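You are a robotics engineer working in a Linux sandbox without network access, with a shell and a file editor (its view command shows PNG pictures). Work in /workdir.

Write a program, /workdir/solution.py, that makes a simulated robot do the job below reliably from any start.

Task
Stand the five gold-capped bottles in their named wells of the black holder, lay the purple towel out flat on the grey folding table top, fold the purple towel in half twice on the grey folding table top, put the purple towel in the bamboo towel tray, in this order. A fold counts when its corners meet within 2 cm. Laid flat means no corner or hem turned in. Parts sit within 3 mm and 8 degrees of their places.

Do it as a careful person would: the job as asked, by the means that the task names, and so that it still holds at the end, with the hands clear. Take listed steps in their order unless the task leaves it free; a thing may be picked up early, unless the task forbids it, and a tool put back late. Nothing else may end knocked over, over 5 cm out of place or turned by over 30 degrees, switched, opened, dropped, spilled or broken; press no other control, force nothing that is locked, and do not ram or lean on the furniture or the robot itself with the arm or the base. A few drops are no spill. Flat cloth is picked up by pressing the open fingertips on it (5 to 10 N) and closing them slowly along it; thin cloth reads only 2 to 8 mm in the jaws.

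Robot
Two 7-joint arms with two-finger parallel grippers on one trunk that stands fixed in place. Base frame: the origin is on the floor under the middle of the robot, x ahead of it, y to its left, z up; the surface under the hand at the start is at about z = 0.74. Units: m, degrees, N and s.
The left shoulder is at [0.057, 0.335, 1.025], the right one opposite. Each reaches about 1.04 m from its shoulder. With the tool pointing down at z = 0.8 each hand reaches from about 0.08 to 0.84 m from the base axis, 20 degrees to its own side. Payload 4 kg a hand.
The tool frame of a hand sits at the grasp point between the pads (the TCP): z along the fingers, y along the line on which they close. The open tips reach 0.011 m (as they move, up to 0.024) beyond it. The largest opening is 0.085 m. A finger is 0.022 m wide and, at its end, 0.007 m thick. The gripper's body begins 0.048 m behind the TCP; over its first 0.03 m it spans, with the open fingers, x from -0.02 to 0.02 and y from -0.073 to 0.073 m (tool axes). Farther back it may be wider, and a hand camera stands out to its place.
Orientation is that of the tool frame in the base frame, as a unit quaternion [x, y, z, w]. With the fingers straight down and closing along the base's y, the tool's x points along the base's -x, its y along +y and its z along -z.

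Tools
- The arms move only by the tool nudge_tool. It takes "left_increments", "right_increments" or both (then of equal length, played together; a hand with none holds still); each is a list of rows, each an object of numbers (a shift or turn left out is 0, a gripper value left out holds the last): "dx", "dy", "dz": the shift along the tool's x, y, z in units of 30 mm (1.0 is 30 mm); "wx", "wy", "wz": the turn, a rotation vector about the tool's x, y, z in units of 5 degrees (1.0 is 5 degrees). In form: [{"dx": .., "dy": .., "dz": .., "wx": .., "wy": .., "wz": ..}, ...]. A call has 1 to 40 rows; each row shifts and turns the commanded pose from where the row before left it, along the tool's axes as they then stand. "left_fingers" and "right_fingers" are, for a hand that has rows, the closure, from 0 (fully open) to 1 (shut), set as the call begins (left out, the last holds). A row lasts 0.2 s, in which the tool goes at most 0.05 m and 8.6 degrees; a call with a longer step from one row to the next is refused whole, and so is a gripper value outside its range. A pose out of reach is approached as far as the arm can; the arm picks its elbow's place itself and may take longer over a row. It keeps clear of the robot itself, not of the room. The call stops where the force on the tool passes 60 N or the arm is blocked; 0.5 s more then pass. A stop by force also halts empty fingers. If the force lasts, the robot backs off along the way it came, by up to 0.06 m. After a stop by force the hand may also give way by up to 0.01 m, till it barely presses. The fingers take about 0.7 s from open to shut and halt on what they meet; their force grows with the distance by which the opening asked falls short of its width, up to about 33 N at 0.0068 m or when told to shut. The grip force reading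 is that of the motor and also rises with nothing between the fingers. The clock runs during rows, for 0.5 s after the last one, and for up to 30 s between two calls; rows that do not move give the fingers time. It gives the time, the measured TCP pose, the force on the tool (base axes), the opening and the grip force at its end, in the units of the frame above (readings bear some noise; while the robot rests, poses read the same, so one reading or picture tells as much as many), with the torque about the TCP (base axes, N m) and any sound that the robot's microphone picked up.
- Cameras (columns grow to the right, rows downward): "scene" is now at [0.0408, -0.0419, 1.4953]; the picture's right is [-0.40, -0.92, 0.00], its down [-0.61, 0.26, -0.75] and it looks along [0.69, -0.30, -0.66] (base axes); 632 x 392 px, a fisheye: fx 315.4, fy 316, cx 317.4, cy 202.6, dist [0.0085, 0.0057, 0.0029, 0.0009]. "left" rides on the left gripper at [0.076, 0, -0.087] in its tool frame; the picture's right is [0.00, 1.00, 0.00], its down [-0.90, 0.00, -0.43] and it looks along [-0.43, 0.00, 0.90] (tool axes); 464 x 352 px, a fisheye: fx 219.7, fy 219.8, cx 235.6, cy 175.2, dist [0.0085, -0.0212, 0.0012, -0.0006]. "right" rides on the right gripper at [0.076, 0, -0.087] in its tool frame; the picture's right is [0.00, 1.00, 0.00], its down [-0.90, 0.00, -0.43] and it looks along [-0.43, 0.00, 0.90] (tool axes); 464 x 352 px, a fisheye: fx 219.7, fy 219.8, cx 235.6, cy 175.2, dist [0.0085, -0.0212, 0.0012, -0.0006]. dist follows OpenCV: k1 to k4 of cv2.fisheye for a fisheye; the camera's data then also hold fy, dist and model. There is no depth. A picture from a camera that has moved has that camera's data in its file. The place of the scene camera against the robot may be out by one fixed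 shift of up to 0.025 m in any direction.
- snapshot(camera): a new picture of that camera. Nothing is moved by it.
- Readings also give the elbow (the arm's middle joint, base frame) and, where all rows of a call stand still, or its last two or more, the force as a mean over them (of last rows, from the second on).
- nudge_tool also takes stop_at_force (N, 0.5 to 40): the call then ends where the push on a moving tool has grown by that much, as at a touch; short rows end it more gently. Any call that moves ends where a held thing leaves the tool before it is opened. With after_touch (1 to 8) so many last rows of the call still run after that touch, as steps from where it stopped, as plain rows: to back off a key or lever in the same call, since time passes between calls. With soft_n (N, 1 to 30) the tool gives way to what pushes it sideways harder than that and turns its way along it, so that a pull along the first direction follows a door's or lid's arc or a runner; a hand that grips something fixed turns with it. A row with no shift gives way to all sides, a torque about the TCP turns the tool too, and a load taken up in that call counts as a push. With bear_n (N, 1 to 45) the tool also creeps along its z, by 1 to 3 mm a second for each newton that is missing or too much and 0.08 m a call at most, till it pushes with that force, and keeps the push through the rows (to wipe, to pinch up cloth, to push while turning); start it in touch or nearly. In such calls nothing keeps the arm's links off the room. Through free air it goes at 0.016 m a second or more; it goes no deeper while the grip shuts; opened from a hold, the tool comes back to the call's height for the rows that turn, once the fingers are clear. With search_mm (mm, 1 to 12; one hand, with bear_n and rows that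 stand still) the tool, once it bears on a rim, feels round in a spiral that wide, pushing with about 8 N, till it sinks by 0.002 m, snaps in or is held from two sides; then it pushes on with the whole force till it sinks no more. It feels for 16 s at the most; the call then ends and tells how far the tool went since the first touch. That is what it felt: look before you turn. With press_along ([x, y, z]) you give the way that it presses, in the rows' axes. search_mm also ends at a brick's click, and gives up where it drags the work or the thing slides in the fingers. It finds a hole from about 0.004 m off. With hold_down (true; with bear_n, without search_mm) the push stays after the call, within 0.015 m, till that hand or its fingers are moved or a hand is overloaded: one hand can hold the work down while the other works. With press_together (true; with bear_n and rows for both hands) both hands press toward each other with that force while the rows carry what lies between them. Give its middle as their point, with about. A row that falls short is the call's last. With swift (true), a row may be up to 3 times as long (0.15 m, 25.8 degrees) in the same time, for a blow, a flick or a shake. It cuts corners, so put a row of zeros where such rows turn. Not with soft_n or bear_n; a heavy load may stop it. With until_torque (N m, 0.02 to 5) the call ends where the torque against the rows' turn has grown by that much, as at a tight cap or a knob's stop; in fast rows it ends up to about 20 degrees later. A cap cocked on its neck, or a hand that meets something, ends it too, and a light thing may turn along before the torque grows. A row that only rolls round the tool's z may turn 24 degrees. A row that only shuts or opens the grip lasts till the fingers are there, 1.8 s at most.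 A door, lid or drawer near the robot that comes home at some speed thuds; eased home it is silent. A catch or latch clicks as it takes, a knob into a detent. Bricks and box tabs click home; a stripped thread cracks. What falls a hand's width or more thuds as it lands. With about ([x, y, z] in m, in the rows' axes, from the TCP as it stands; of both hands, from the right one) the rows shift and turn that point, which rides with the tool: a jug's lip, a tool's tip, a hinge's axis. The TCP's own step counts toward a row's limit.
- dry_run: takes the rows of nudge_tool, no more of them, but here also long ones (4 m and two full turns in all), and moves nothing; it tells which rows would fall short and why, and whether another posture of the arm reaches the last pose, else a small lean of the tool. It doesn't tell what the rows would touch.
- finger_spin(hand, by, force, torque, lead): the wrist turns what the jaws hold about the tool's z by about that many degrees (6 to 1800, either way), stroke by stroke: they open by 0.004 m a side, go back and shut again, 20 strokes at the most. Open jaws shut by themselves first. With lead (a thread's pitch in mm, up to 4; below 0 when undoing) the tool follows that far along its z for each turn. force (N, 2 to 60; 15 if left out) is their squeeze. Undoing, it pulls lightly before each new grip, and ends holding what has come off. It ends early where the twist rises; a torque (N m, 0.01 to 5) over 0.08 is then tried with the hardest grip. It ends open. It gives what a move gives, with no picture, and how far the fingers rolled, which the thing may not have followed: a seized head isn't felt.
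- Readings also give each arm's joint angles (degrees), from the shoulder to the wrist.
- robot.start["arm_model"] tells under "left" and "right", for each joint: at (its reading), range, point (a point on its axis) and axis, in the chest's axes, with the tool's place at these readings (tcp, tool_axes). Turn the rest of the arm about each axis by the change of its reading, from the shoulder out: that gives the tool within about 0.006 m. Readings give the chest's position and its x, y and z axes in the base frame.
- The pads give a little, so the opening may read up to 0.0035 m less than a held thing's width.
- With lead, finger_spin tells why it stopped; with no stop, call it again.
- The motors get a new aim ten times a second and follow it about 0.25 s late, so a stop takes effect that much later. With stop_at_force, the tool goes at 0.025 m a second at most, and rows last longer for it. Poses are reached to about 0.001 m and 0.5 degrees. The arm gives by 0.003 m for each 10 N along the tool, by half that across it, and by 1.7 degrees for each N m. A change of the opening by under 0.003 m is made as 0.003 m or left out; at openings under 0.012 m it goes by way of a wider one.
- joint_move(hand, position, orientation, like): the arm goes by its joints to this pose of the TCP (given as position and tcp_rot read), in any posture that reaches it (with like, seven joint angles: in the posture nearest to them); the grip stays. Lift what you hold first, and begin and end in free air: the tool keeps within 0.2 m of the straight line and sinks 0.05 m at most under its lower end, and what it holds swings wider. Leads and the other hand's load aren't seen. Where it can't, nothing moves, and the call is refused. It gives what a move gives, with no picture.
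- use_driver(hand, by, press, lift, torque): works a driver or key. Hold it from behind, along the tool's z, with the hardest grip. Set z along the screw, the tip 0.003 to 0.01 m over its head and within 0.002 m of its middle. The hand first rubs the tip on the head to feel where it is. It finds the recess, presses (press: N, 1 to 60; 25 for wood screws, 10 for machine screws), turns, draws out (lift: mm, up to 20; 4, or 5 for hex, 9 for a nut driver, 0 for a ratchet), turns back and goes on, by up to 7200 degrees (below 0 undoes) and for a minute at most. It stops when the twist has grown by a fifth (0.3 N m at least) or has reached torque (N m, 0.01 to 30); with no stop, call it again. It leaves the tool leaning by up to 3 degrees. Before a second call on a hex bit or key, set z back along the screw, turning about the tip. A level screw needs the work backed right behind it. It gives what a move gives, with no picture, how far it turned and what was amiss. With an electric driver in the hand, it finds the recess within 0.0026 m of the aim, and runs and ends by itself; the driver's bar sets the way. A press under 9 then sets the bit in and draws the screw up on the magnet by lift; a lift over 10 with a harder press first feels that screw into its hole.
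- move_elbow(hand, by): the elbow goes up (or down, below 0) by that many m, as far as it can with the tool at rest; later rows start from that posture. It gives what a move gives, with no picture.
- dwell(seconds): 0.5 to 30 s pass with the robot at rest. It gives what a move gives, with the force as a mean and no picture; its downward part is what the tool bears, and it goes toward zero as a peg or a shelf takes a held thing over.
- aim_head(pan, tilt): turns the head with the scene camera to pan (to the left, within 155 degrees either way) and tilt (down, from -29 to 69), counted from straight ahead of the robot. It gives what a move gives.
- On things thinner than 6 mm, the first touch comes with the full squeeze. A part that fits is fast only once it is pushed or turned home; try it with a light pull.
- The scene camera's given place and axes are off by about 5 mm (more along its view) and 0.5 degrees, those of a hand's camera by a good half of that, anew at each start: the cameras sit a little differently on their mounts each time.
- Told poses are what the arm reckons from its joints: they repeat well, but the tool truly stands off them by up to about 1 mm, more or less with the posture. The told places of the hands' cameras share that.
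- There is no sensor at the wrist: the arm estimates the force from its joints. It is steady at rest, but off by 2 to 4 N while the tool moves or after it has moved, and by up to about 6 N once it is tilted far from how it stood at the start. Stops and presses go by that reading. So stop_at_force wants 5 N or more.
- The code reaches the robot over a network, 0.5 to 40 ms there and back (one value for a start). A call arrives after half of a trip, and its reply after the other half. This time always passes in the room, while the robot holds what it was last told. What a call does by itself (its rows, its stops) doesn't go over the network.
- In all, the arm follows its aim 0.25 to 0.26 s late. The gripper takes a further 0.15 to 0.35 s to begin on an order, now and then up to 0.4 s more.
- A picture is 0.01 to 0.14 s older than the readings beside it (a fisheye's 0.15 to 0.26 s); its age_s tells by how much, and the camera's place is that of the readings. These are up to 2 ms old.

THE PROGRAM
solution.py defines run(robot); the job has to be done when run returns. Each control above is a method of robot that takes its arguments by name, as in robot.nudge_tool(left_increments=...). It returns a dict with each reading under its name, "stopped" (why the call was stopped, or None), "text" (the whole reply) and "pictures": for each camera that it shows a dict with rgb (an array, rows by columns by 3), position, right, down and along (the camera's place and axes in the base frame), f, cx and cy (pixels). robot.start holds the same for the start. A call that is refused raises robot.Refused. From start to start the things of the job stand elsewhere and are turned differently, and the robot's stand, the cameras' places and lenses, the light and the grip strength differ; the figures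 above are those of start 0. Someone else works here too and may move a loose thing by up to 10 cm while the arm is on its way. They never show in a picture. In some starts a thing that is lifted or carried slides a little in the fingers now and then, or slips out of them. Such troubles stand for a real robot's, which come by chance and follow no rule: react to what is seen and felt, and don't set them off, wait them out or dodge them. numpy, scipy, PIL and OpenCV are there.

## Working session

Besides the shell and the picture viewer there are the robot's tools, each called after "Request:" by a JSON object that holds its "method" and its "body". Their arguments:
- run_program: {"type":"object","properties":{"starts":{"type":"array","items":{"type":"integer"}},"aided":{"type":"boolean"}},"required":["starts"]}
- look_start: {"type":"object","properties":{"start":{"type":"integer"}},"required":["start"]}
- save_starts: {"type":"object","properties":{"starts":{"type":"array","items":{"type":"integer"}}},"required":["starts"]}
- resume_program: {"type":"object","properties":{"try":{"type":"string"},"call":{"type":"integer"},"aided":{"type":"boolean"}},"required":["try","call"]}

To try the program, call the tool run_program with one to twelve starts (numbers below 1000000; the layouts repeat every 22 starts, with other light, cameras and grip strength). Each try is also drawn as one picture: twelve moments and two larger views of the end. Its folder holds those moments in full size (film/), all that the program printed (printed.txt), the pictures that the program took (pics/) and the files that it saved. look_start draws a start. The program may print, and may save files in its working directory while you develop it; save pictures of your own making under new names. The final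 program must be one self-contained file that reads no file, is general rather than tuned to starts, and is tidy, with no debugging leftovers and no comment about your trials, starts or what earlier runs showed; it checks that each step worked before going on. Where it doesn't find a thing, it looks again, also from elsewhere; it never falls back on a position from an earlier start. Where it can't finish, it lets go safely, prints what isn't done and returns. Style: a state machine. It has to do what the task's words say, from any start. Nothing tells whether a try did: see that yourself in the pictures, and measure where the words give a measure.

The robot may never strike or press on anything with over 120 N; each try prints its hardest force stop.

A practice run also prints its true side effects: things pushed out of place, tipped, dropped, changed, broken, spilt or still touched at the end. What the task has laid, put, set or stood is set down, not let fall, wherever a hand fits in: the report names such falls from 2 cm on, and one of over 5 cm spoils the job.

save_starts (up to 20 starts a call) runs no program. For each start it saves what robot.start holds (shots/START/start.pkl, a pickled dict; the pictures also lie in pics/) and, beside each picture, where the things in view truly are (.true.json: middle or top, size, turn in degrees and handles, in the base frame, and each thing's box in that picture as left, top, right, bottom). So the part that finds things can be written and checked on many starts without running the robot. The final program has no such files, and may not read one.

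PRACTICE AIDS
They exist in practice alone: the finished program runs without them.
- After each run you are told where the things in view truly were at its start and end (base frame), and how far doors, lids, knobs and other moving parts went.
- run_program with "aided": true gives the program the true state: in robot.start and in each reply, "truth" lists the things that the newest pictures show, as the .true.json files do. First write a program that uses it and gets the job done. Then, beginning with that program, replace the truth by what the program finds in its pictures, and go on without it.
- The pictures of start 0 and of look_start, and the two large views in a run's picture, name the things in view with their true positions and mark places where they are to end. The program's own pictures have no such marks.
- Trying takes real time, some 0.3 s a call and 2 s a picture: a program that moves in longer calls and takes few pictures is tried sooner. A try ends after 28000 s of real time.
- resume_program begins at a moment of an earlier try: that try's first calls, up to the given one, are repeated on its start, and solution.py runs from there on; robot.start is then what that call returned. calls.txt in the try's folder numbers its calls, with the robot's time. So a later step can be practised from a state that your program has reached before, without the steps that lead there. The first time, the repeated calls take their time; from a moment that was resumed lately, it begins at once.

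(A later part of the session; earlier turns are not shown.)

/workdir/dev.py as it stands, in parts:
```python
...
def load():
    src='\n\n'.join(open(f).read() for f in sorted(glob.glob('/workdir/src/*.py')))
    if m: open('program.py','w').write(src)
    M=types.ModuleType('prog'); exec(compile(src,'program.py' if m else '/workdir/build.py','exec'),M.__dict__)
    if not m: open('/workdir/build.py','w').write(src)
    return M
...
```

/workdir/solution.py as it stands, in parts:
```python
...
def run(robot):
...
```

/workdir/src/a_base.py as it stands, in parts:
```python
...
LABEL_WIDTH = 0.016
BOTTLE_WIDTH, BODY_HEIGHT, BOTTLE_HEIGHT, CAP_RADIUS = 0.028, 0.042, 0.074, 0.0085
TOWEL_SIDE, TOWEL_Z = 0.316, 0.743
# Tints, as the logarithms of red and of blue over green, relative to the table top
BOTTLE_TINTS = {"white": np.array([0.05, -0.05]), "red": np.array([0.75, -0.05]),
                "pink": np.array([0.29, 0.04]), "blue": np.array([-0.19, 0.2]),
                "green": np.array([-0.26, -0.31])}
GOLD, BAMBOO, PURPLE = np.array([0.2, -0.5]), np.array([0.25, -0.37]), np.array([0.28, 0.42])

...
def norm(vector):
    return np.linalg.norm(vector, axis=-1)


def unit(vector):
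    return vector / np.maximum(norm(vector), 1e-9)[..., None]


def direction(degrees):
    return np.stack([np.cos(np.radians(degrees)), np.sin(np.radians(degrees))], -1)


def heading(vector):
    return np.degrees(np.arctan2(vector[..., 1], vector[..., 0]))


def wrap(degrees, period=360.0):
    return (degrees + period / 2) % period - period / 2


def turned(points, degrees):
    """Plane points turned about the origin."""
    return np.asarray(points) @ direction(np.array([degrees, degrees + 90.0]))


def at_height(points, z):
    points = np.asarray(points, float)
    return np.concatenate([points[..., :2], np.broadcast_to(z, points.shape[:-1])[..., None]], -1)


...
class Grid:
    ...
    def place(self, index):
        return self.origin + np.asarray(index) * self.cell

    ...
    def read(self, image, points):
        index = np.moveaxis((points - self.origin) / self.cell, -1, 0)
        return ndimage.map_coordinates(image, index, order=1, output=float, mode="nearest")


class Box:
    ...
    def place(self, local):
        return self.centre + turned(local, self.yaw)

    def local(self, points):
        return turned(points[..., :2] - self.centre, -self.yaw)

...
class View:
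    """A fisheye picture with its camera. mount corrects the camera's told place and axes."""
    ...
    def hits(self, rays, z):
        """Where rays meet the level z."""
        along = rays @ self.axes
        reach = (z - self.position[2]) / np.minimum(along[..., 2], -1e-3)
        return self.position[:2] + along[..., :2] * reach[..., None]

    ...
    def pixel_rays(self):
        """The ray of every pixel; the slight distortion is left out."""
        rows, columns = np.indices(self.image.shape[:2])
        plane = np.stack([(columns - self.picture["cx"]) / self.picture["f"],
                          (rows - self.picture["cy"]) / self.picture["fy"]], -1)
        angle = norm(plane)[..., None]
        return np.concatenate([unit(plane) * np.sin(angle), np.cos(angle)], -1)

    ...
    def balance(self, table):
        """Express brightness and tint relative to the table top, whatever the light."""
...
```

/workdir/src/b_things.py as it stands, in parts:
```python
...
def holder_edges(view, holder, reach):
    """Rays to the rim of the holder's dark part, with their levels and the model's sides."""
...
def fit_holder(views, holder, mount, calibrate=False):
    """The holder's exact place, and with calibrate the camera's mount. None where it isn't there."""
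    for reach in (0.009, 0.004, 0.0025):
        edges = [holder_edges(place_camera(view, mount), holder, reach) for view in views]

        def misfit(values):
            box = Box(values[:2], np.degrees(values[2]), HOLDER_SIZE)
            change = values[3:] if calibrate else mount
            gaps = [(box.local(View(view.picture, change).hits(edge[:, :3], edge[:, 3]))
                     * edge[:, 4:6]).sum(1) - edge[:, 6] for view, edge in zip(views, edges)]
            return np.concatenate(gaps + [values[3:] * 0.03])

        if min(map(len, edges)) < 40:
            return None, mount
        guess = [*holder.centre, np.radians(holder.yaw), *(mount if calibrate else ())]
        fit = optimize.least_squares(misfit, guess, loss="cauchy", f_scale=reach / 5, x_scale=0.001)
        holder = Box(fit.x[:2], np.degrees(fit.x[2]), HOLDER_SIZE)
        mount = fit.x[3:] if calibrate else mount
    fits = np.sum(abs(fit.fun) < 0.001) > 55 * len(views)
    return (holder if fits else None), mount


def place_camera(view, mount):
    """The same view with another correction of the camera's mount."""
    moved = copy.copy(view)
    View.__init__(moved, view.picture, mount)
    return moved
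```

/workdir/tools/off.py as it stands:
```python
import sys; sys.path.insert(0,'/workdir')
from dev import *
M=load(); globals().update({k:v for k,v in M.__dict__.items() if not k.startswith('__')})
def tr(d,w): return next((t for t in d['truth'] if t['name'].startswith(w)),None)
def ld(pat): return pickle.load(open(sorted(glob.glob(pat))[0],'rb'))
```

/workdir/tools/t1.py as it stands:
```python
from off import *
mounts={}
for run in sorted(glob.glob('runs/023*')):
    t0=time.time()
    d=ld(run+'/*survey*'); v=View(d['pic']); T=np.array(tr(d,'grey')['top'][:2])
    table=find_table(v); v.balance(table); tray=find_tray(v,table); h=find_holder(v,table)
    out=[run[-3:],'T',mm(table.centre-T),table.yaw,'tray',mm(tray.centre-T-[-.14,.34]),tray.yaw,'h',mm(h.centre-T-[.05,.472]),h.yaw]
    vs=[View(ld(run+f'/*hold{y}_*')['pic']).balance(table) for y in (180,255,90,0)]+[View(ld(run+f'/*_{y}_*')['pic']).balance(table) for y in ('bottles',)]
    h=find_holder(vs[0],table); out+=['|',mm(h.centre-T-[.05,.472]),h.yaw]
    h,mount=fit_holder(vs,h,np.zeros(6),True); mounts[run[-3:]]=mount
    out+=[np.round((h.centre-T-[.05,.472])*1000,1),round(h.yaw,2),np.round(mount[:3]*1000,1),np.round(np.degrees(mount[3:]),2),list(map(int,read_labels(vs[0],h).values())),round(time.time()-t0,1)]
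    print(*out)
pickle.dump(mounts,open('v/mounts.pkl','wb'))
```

```bash
cd /workdir && python - <<'E'
s=open('src/b_things.py').read()
s=s.replace('''            return np.concatenate(gaps + [values[3:] * 0.03])''','''            prior = values[3:] * (0.01, 0.01, 0.005, 0.02, 0.02, 0.02)[:len(values) - 3]
            return np.concatenate(gaps + [prior] * 100)''')
s=s.replace('''    fits = np.sum(abs(fit.fun) < 0.001) > 55 * len(views)''','''    fits = np.sum(abs(fit.fun[:sum(map(len, edges))]) < 0.001) > 55 * len(views)''')
open('src/b_things.py','w').write(s)
s=open('tools/t1.py').read()
s=s.replace("    print(*out)","""    print(*out)
    for v in vs:
        e=holder_edges(place_camera(v,mount),h,0.003); g=(h.local(View(v.picture,mount).hits(e[:,:3],e[:,3]))*e[:,4:6]).sum(1)-e[:,6]
        if run[-3:] in('110','119','115'): print('    ',[(int(k.sum()),round(float(np.median(g[k]))*1000,2)) if k.any() else None for k in [(e[:,4]==a)&(e[:,5]==b) for a,b in((1,0),(-1,0),(0,1),(0,-1))]])
""")
open('tools/t1.py','w').write(s)
E
python tools/t1.py
```

```text
110 T [-22, 2] 0 tray [-8, -5] 0 h [1, -8] 0 | [-2, 4] 0 [0.5 0. ] -0.28 [ 0.7 -2.5 -0. ] [-0.06 -0.3  -0.25] [0, 1, 2, 3, 4] 1.5
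     [(45, -0.24), (45, -0.49), (21, -0.0), (21, -0.5)]
     [(43, 0.01), (45, -0.01), (8, -0.74), (21, 0.51)]
     [(45, 0.01), (45, -0.01), (21, -0.0), None]
     [(45, 0.01), (45, 0.24), (21, 0.02), (21, 0.03)]
     [(39, -0.49), (45, -1.25), (14, 0.27), None]
111 T [6, 8] 0 tray [8, -5] 0 h [14, -8] 0 | [-1, 1] 0 [-0.1 -0. ] -0.43 [2.1 1.  0.6] [-0.22  0.33 -0.68] [0, 1, 2, 3, 4] 1.5
112 T [28, -18] 0 tray [15, 11] 0 h [24, 2] 0 | [0, 5] 0 [-0.4  0.7] 0.08 [ 3.3 -0.5 -0.9] [ 0.34  0.02 -0.19] [0, 1, 2, 3, 4] 1.4
113 T [-2, -24] 0 tray [9, 2] 0 h [15, -4] 0 | [0, -1] 0 [-0.1 -0.5] -0.17 [-2.4  0.4 -0.8] [ 0.14 -0.24 -0.26] [0, 1, 2, 3, 4] 1.3
114 T [2, 12] 0 tray [1, 5] 0 h [7, 5] 0 | [1, 2] 0 [-0.1  0.3] -0.24 [ 1.  -0.   1.4] [ 0.24  0.03 -0.3 ] [0, 1, 2, 3, 4] 1.3
115 T [-6, 18] 0 tray [2, 8] 0 h [11, 8] 0 | [-1, -1] 0 [ 0.7 -0.6] -0.05 [ 1.1 -3.9  4.6] [ 0.22  0.34 -0.15] [0, 1, 2, 3, 4] 1.4
     [(45, -0.24), (45, -0.5), (21, -0.48), (21, -0.02)]
     [(43, -0.25), (45, -0.0), (4, -1.37), (21, 0.51)]
     [(44, 0.0), (44, -0.01), (21, -0.23), None]
     [(45, -0.0), (45, 0.01), (21, 0.26), (21, -0.26)]
     [(38, -0.25), (45, -1.51), (10, -0.51), (5, 0.25)]
116 T [10, -34] 0 tray [15, 10] 0 h [27, -14] 0 | [0, -8] 0 [-1.   0.7] 0.1 [-0.9  1.1 -0.7] [ 0.19 -0.12  0.13] [0, 1, 2, 3, 4] 1.3
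117 T [-4, -26] 0 tray [1, -6] 0 h [7, -12] 0 | [-2, 0] 0 [-0.4  0.2] -0.19 [ 0.4 -1.9 -1.7] [ 0.01  0.24 -0.39] [0, 1, 2, 3, 4] 1.3
118 T [-4, 18] 0 tray [-2, 8] 0 h [7, 5] 0 | [1, 2] 0 [-0.1 -0. ] 0.28 [ 1.8 -0.8 -2.1] [ 0.13 -0.18  0.12] [0, 1, 2, 3, 4] 1.4
119 T [-12, 10] 0 tray [-7, 3] 0 h [-1, 0] 0 | [2, 0] 0 [ 0.1 -0.1] 0.03 [-2.2 -0.4 11. ] [ 0.02  0.01 -0.08] [0, 1, 2, 3, 4] 1.4
     [(45, -0.24), (45, -0.5), (21, -0.26), (21, -0.24)]
     [(41, 0.0), (45, -0.02), None, (21, 0.25)]
     [(43, 0.01), (43, -0.0), (21, 0.0), None]
     [(45, 0.0), (45, 0.01), (21, -0.01), (21, -0.23)]
     [(38, -0.25), (45, -1.25), (13, -0.25), (5, -0.0)]
120 T [18, -28] 0 tray [14, 7] 0 h [23, -11] 0 | [2, -2] 0 [-0.9  0.7] 0.06 [0.6 3.4 1.1] [-0.02  0.1  -0.03] [0, 1, 2, 3, 4] 1.3
131 T [6, 8] 0 tray [8, -8] 0 h [14, -11] 0 | [2, -2] 0 [ 0.1 -0.3] -0.12 [-0.5  1.9 -1.3] [ 0.06  0.02 -0.16] [0, 1, 2, 3, 4] 1.4
```

```bash
cd /workdir && cat > src/c_bottles.py <<'E'
# ---------------------------------------------------------------------------------------------
# Finding the bottles
# ---------------------------------------------------------------------------------------------

class Bottle:
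    """Where a bottle is: the middle of its body, and its yaw or the heading of its cap."""

    def __init__(self, centre, yaw, foot_z=TABLE_Z, lying=False):
        self.centre, self.yaw, self.foot_z, self.lying = np.array(centre), yaw, foot_z, lying

    def solids(self):
        """The corner points of the body, as far as it is not sunk in a well, and of the cap."""
        half, bevel = BOTTLE_WIDTH / 2, 0.0015
        rim = np.concatenate([turned([[half, half - bevel], [half - bevel, half]], 90 * quarter)
                              for quarter in range(4)])
        ring = direction(np.arange(0, 360, 22.5)) * CAP_RADIUS
        sunk = HOLDER_TOP_Z - self.foot_z if self.foot_z == WELL_FLOOR_Z else 0.001
        solids = []
        for outline, levels in ((rim, (sunk, BODY_HEIGHT)), (ring, (BODY_HEIGHT, BOTTLE_HEIGHT))):
            points = np.concatenate([at_height(outline, level) for level in levels])
            if self.lying:
                points = points[:, ::-1] + (-BODY_HEIGHT / 2, 0.0, half)
            solids.append(at_height(self.centre + turned(points[:, :2], self.yaw),
                                    self.foot_z + points[:, 2]))
        return solids

    def distance(self, points):
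        """How far points lie from the bottle's axis, seen from above."""
        length = (-BODY_HEIGHT / 2 + 0.01, BOTTLE_HEIGHT - BODY_HEIGHT / 2 - 0.01)
        along = ((points - self.centre) @ direction(self.yaw)).clip(*length) * self.lying
        return norm(points - self.centre - along[..., None] * direction(self.yaw))


class BottleFinder:
    """Fits the outline of a bottle to the pixels of its colour in one view."""

    ZOOM = 3

    def __init__(self, view, table, holder):
        self.view, self.table, self.holder = view, table, holder
        rays = view.pixel_rays()
        self.over_table = table.distance(view.hits(rays, TABLE_Z)) < 0.0
        labels = Box(holder.place(((LABEL_WIDTH - HOLDER_SIZE[0]) / 2, 0)), holder.yaw,
                     (LABEL_WIDTH, HOLDER_SIZE[1]))
        self.on_labels = np.min([labels.distance(view.hits(rays, z))
                                 for z in np.linspace(TABLE_Z, HOLDER_TOP_Z, 4)], 0) < 0.003
        self.rays = rays
        gleam = view.colour.max(-1) > 1.35
        self.gold = np.maximum(2 * view.likeness(GOLD, 35) - 1, np.where(gleam, 0.2, -1)).clip(-1, 1)

    def evidence(self, name):
        """From -1 to 1: how much each pixel looks like the body of this bottle."""
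        view, tint = self.view, BOTTLE_TINTS[name]
        if name == "white":
            soft = cv2.GaussianBlur(view.tint, (0, 0), 0.8)
            warm = np.maximum(soft @ tint / (tint @ tint), view.brightness / 0.4)
            likeness = warm * (norm(soft) < 0.17) * (view.brightness > -0.55)
        else:
            likeness = view.likeness(tint) * (view.brightness > -1.0)
        if name == "pink":
            likeness = np.minimum(likeness, 4.0 - 2.0 * likeness)
        evidence = (2 * likeness - 1).clip(-1, 1)
        unsure = self.on_labels | (~self.over_table if name in ("white", "pink") else False)
        return np.where(unsure, evidence.clip(-1, 0), evidence)

    def fit(self, name, guesses):
        """The bottle that fits best near the guesses, and how well, or None where none is."""
        middle = self.view.pixels(at_height(guesses[0].centre, guesses[0].foot_z + 0.03))
        corner, side = np.round(middle) - 70, 141
        maps = [cv2.resize(cv2.getRectSubPix(image.astype(np.float32), (side, side), tuple(corner + 70)),
                           None, fx=self.ZOOM, fy=self.ZOOM)
                for image in (self.evidence(name), self.gold)]

        def parts(bottle):
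            canvas = np.zeros(maps[0].shape, np.uint8)
            for value, solid in enumerate(bottle.solids(), 1):
                pixels = (self.view.pixels(solid) - corner + 0.5) * self.ZOOM - 0.5
                cv2.fillConvexPoly(canvas, cv2.convexHull(np.int32(pixels * 16)), value, shift=4)
            return [image[canvas == value] for value, image in enumerate(maps, 1)]

        def varied(guess, step):
            return Bottle(guess.centre + step[:2] * 0.003, guess.yaw + step[2] * 15,
                          guess.foot_z, guess.lying)

        def cost(bottle):
            body, cap = parts(bottle)
            return -(body.sum() + 0.7 * cap.sum())

        def refined(guess, tolerance):
            simplex = np.vstack([np.zeros(3), np.eye(3)]) * tolerance * 10
            result = optimize.minimize(lambda step: cost(varied(guess, step)), np.zeros(3),
                                       method="Nelder-Mead",
                                       options=dict(initial_simplex=simplex, xatol=tolerance, fatol=1e9))
            return varied(guess, result.x)

        best = min((refined(guess, 0.15) for guess in sorted(guesses, key=cost)[:4]), key=cost)
        best = refined(best, 0.03)
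        best.match = [part.mean() if part.size else -1.0 for part in parts(best)]
        return best if min(best.match) > 0.3 else None

    def near(self, name, bottle):
        """The bottle measured anew, or None if it is no longer about there."""
        guesses = [Bottle(bottle.centre, bottle.yaw + turn, bottle.foot_z, bottle.lying)
                   for turn in (0, -20, 20)]
        found = self.fit(name, guesses)
        return found if found and norm(found.centre - bottle.centre) < 0.015 else None

    def search(self, name):
        """The bottle, standing or lying anywhere on the table in this view, or None."""
        evidence = self.evidence(name)
        labels, count = ndimage.label(ndimage.binary_opening(evidence > 0.2, np.ones((3, 3))))
        beside_gold = ndimage.maximum_filter(ndimage.minimum_filter(self.gold, 3), 9) > 0.5
        blobs = []
        for index in range(1, count + 1):
            blob = labels == index
            spots = self.view.hits(self.rays[blob], TABLE_Z + 0.025)
            if self.table.distance(spots.mean(0)) < 0.02 and beside_gold[blob].any():
                blobs.append((evidence[blob].sum(), spots.mean(0)))
        found = []
        for _, spot in sorted(blobs, key=lambda blob: -blob[0])[:3]:
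            away = unit(spot - self.view.position[:2]) * 0.004
            foot_z = HOLDER_TOP_Z if self.holder.distance(spot) < 0 else TABLE_Z
            found.append(self.fit(name, [Bottle(spot + away, yaw, foot_z) for yaw in (0, 30, 60)]))
            found.append(self.fit(name, [Bottle(spot, yaw, foot_z, True) for yaw in range(0, 360, 20)]))
        return max(filter(None, found), key=lambda bottle: sum(bottle.match), default=None)
E
cat > tools/t3.py <<'E'
from off import *
import collections
mounts=pickle.load(open('v/mounts.pkl','rb'))
E=collections.defaultdict(list); ims=[]
for run in sorted(glob.glob('runs/023*')):
    mount=mounts[run[-3:]]
    for i,name in enumerate(BOTTLE_TINTS):
      for tag in sys.argv[1:]:
        fs=glob.glob(run+f'/*_{name}_{tag}_*') if tag!='bottles' else glob.glob(run+'/*bottles*')
        if not fs: continue
        d=pickle.load(open(fs[0],'rb')); T=np.array(tr(d,'grey')['top'][:2]); table=Box(T,0,TABLE_SIZE); holder=Box(tr(d,'black')['centre'],0,HOLDER_SIZE)
        v=View(d['pic'],mount).balance(table); F=BottleFinder(v,table,holder); k=tr(d,name); c=np.array(k['centre'][:2])
        t0=time.time()
        b=F.search(name) if tag=='bottles' else F.near(name,Bottle(c+[.002,-.002],k['yaw']+8,WELL_FLOOR_Z if tag=='done' else TABLE_Z))
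        if b is None: print(run,name,tag,'none'); continue
        hd_=heading(v.axes[1]); e=turned(b.centre-c,-hd_)*1000
        E[tag,name].append([*e,wrap(b.yaw-k['yaw'],90),*b.match,b.lying,time.time()-t0])
        if tag!='bottles' and len(ims)<40:
            im=cv2.resize(v.image[...,::-1].copy(),None,fx=3,fy=3,interpolation=cv2.INTER_CUBIC)
            for s in b.solids(): cv2.polylines(im,[cv2.convexHull(np.int32((v.pixels(s)+.5)*3-.5))],True,(255,255,0),1)
            p=np.int32(v.pixels(at_height(c,.785))*3); ims.append(im[p[1]-130:p[1]+130,p[0]-85:p[0]+85])
for k,x in sorted(E.items()):
    x=np.array(x); print(k,len(x),'mean',np.round(x.mean(0),2),'sd',np.round(x[:,:3].std(0),2),'max',np.round(abs(x[:,:3]).max(0),1),'minmatch',np.round(x[:,3:5].min(0),2))
if ims: cv2.imwrite('v/a.jpg',np.vstack([np.hstack(ims[k:k+8]) for k in range(0,len(ims)//8*8,8)][:3]))
E
python tools/t3.py bottles b done
```

```text
runs/023_start110 red bottles none
runs/023_start110 pink bottles none
runs/023_start110 blue bottles none
runs/023_start111 red bottles none
runs/023_start111 pink bottles none
runs/023_start111 blue bottles none
runs/023_start111 blue b none
runs/023_start111 blue done none
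runs/023_start112 red bottles none
runs/023_start112 blue bottles none
runs/023_start113 white done none
runs/023_start113 red bottles none
runs/023_start113 blue bottles none
runs/023_start113 blue done none
runs/023_start114 red bottles none
runs/023_start114 blue bottles none
runs/023_start115 red bottles none
runs/023_start115 pink bottles none
runs/023_start115 blue bottles none
runs/023_start116 red bottles none
runs/023_start116 red done none
runs/023_start116 pink bottles none
runs/023_start116 blue bottles none
runs/023_start117 red bottles none
runs/023_start117 blue bottles none
runs/023_start118 red bottles none
runs/023_start118 pink bottles none
runs/023_start118 blue bottles none
runs/023_start118 blue done none
runs/023_start119 red bottles none
runs/023_start119 pink bottles none
runs/023_start119 blue bottles none
runs/023_start120 red bottles none
runs/023_start120 pink bottles none
runs/023_start120 blue bottles none
runs/023_start120 blue b none
runs/023_start131 red bottles none
runs/023_start131 pink bottles none
runs/023_start131 blue bottles none
runs/023_start131 blue b none
('b', 'blue') 9 mean [ 0.18 -0.28 -0.04  0.65  0.36  0.    0.07] sd [0.54 0.63 1.22] max [1.  1.3 2.3] minmatch [0.5  0.32]
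('b', 'green') 12 mean [ 0.6  -0.32  0.29  0.65  0.64  0.    0.06] sd [0.69 0.58 1.17] max [1.9 1.  2.6] minmatch [0.56 0.57]
('b', 'pink') 12 mean [ 0.56 -0.33  0.75  0.72  0.57  0.    0.06] sd [0.37 0.56 1.23] max [1.3 1.3 2. ] minmatch [0.63 0.47]
('b', 'red') 12 mean [ 1.04 -0.28  0.49  0.55  0.55  0.    0.06] sd [0.44 0.51 1.83] max [2.3 0.9 3.2] minmatch [0.45 0.44]
('b', 'white') 12 mean [-0.19 -0.4   1.04  0.6   0.63  0.    0.07] sd [0.47 0.54 1.19] max [1.  1.5 2.3] minmatch [0.36 0.56]
('bottles', 'green') 12 mean [-0.02 -0.09  0.23  0.63  0.44  0.    0.18] sd [1.41 1.38 2.45] max [2.9 3.  5.8] minmatch [0.56 0.32]
('bottles', 'pink') 4 mean [ 0.49  0.34 -0.02  0.67  0.33  0.    0.15] sd [1.01 0.87 2.  ] max [1.9 1.5 3. ] minmatch [0.6 0.3]
('bottles', 'white') 12 mean [-0.21 -0.26 -0.28  0.58  0.43  0.    0.27] sd [0.73 0.67 2.06] max [1.6 1.3 4.9] minmatch [0.43 0.32]
('done', 'blue') 1 mean [-0.11 -0.57 -0.33  0.69  0.36  0.    0.08] sd [0. 0. 0.] max [0.1 0.6 0.3] minmatch [0.69 0.36]
('done', 'green') 4 mean [ 1.58 -0.32  0.09  0.6   0.53  0.    0.06] sd [1.15 0.61 2.13] max [3.1 1.3 3.5] minmatch [0.49 0.47]
('done', 'pink') 4 mean [ 0.23 -0.52 -0.2   0.79  0.53  0.    0.07] sd [0.64 0.82 0.38] max [0.8 1.6 0.7] minmatch [0.7 0.5]
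('done', 'red') 3 mean [ 4.98 -0.91  0.56  0.39  0.41  0.    0.07] sd [0.33 0.96 1.  ] max [5.4 1.8 1.8] minmatch [0.33 0.32]
('done', 'white') 2 mean [-0.58 -1.45  0.67  0.75  0.72  0.    0.07] sd [0.6  0.1  1.26] max [1.2 1.6 1.9] minmatch [0.7 0.7]
```

View /workdir/v/a.jpg

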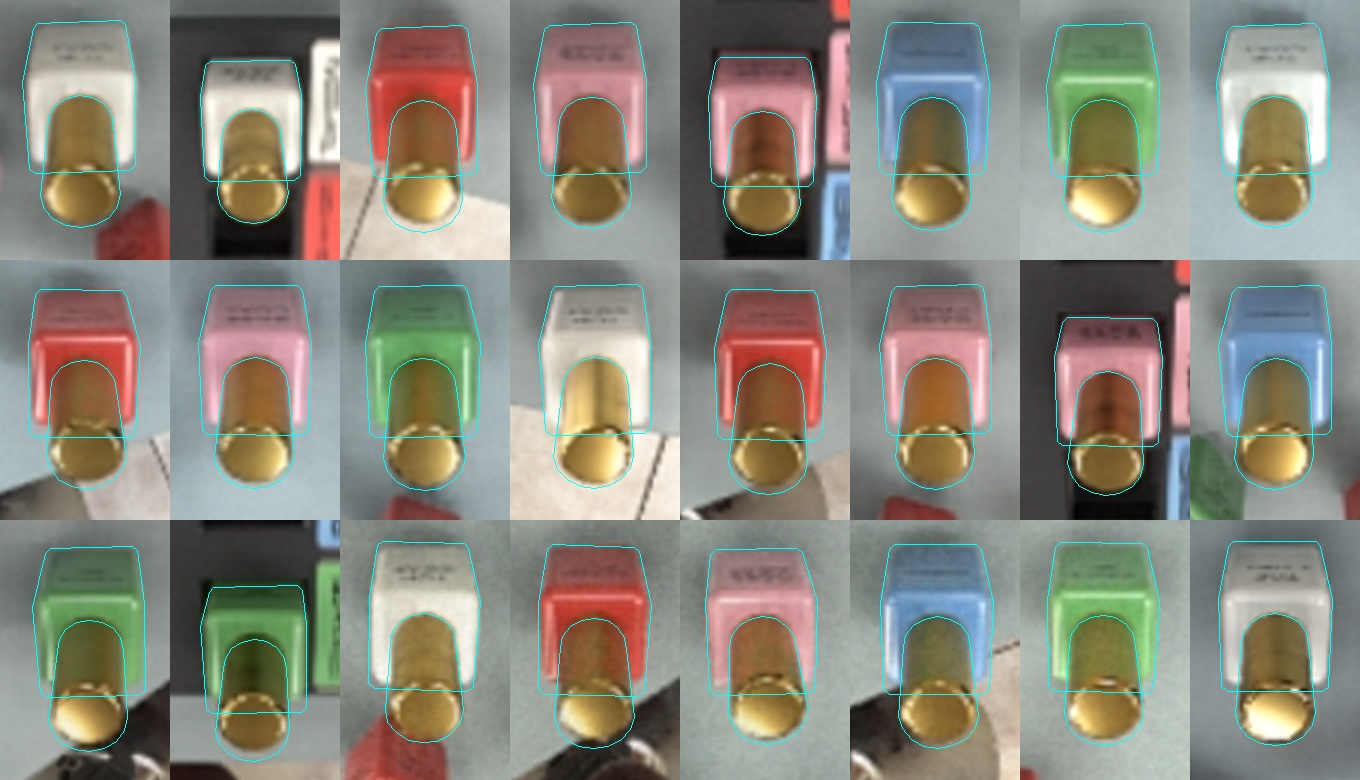

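```bash
cd /workdir && python - <<'E'
s=open('src/a_base.py').read()
s=s.replace('0.028, 0.042, 0.074, 0.0085','0.028, 0.04, 0.074, 0.008').replace('"red": np.array([0.75, -0.05])','"red": np.array([0.62, -0.04])')
s=s.replace('GOLD, BAMBOO, PURPLE = np.array([0.2, -0.5]), ','BAMBOO, PURPLE = ')
open('src/a_base.py','w').write(s)
s=open('src/c_bottles.py').read()
s=s.replace('''        gleam = view.colour.max(-1) > 1.35
        self.gold = np.maximum(2 * view.likeness(GOLD, 35) - 1, np.where(gleam, 0.2, -1)).clip(-1, 1)
''','')
s=s.replace('''    def fit(self, name''','''    def gold(self, name):
        """The same for its cap, which is yellower than the body that it mirrors, and gleams."""
        yellow = max(BOTTLE_TINTS[name][1], 0.0) / 2 - self.view.tint[..., 1]
        gold = np.minimum(yellow / 0.15 - 1, -self.evidence(name))
        return np.maximum(gold, np.where(self.view.colour.max(-1) > 1.35, 0.2, -1)).clip(-1, 1)

    def fit(self, name''')
s=s.replace('(self.evidence(name), self.gold)]','(self.evidence(name), self.gold(name))]').replace('minimum_filter(self.gold, 3)','minimum_filter(self.gold(name), 3)')
s=s.replace("min(best.match) > 0.3","min(best.match) > 0.25")
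s=s.replace('''        for outline, levels in ((rim, (sunk, BODY_HEIGHT)), (ring, (BODY_HEIGHT, BOTTLE_HEIGHT))):
            points = np.concatenate([at_height(outline, level) for level in levels])''','''        body = [(rim, sunk), (rim, BODY_HEIGHT - 0.002), (rim * 0.88, BODY_HEIGHT)]
        for levels in (body, [(ring, BODY_HEIGHT), (ring, BOTTLE_HEIGHT - 0.001)]):
            points = np.concatenate([at_height(outline, level) for outline, level in levels])''')
open('src/c_bottles.py','w').write(s)
E
python tools/t3.py bottles a b done
```

```text
runs/023_start118 white a none
('a', 'blue') 12 mean [ 0.74 -0.24  1.    0.64  0.83  0.    0.08] sd [0.62 0.68 2.25] max [1.8 1.3 6.8] minmatch [0.41 0.75]
('a', 'green') 12 mean [ 0.93 -0.43  0.71  0.64  0.86  0.    0.08] sd [0.71 0.54 0.78] max [2.7 1.1 2.6] minmatch [0.57 0.79]
('a', 'pink') 12 mean [ 0.6  -0.59  0.1   0.72  0.84  0.    0.08] sd [0.38 0.63 0.84] max [1.3 1.5 1.6] minmatch [0.6  0.69]
('a', 'red') 12 mean [ 1.08 -0.3  -0.2   0.68  0.79  0.    0.08] sd [0.47 0.51 0.87] max [2.1 1.2 2.3] minmatch [0.57 0.65]
('a', 'white') 11 mean [-0.03 -0.36  1.27  0.71  0.85  0.    0.08] sd [0.33 0.54 1.37] max [0.7 1.4 3.8] minmatch [0.53 0.68]
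('b', 'blue') 12 mean [ 0.67 -0.25  0.25  0.71  0.87  0.    0.09] sd [0.59 0.7  0.61] max [1.3 1.3 1.5] minmatch [0.55 0.81]
('b', 'green') 12 mean [ 0.74 -0.36 -0.29  0.71  0.89  0.    0.08] sd [0.62 0.55 0.73] max [1.8 1.  1.6] minmatch [0.62 0.82]
('b', 'pink') 12 mean [ 0.65 -0.37  0.3   0.78  0.87  0.    0.09] sd [0.42 0.58 0.38] max [1.6 1.5 0.8] minmatch [0.68 0.81]
('b', 'red') 12 mean [ 1.11 -0.29  0.01  0.75  0.82  0.    0.08] sd [0.46 0.47 0.74] max [2.4 1.  1.4] minmatch [0.67 0.75]
('b', 'white') 12 mean [ 0.01 -0.43  0.82  0.64  0.87  0.    0.08] sd [0.39 0.56 1.1 ] max [0.6 1.6 3.7] minmatch [0.41 0.79]
('bottles', 'blue') 12 mean [ 0.05 -0.03  1.47  0.6   0.65  0.    0.25] sd [1.35 1.36 2.45] max [2.8 2.3 6.4] minmatch [0.49 0.55]
('bottles', 'green') 12 mean [-0.04 -0.04  0.28  0.66  0.76  0.    0.26] sd [1.44 1.41 1.86] max [2.8 2.7 4.8] minmatch [0.6  0.64]
('bottles', 'pink') 12 mean [-0.16 -0.13  0.3   0.72  0.7   0.    0.2 ] sd [1.12 1.39 2.51] max [1.9 2.4 4.6] minmatch [0.64 0.62]
('bottles', 'red') 12 mean [-0.13 -1.85 -0.83  0.69  0.55  0.    0.44] sd [1.61 2.15 2.9 ] max [2.3 3.9 6.1] minmatch [0.61 0.48]
('bottles', 'white') 12 mean [-0.3  -0.21 -0.27  0.61  0.74  0.    0.35] sd [0.75 0.8  2.37] max [1.7 1.5 5.4] minmatch [0.47 0.65]
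('done', 'blue') 4 mean [ 0.22 -0.02 -0.55  0.76  0.8   0.    0.08] sd [0.54 0.41 0.56] max [1.1 0.7 1.1] minmatch [0.73 0.77]
('done', 'green') 4 mean [ 1.31 -0.41 -0.51  0.65  0.8   0.    0.08] sd [1.1  0.51 1.41] max [2.8 1.2 2.8] minmatch [0.55 0.77]
('done', 'pink') 4 mean [ 0.58 -0.59  0.    0.83  0.89  0.    0.08] sd [0.66 0.87 0.96] max [1.3 1.8 1.6] minmatch [0.74 0.88]
('done', 'red') 4 mean [ 3.04 -0.54 -0.12  0.43  0.81  0.    0.08] sd [0.57 1.12 0.07] max [3.8 1.8 0.2] minmatch [0.36 0.7 ]
('done', 'white') 3 mean [-0.15 -1.22  1.69  0.63  0.8   0.    0.08] sd [0.68 0.46 1.8 ] max [1.1 1.6 4. ] minmatch [0.31 0.54]
```

```bash
cd /workdir && cat > tools/t4.py <<'E'
from off import *
mounts=pickle.load(open('v/mounts.pkl','rb')); ims=[]
for run,name,tag in [(118,'white','a'),(118,'white','b'),(113,'white','done'),(113,'white','b'),(116,'white','b'),(131,'white','b'),(114,'red','done'),(117,'green','done')]:
        d=ld(f'runs/023_start{run}/*_{name}_{tag}_*'); T=np.array(tr(d,'grey')['top'][:2]); table=Box(T,0,TABLE_SIZE); holder=Box(tr(d,'black')['centre'],0,HOLDER_SIZE)
        v=View(d['pic'],mounts[str(run)]).balance(table); F=BottleFinder(v,table,holder); c=np.array(tr(d,name)['centre'][:2])
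        p=np.int32(v.pixels(at_height(c,.785))); col=[]
        for im in (v.image[...,::-1],np.dstack([(F.evidence(name)+1)*127]*3),np.dstack([(F.gold(name)+1)*127]*3)):
            col.append(cv2.resize(im[p[1]-45:p[1]+45,p[0]-40:p[0]+40].astype(np.uint8),None,fx=2,fy=2,interpolation=cv2.INTER_NEAREST))
        ims.append(np.vstack(col))
cv2.imwrite('v/a.jpg',np.hstack(ims))
E
python tools/t4.py
```

```text
(no output)
```

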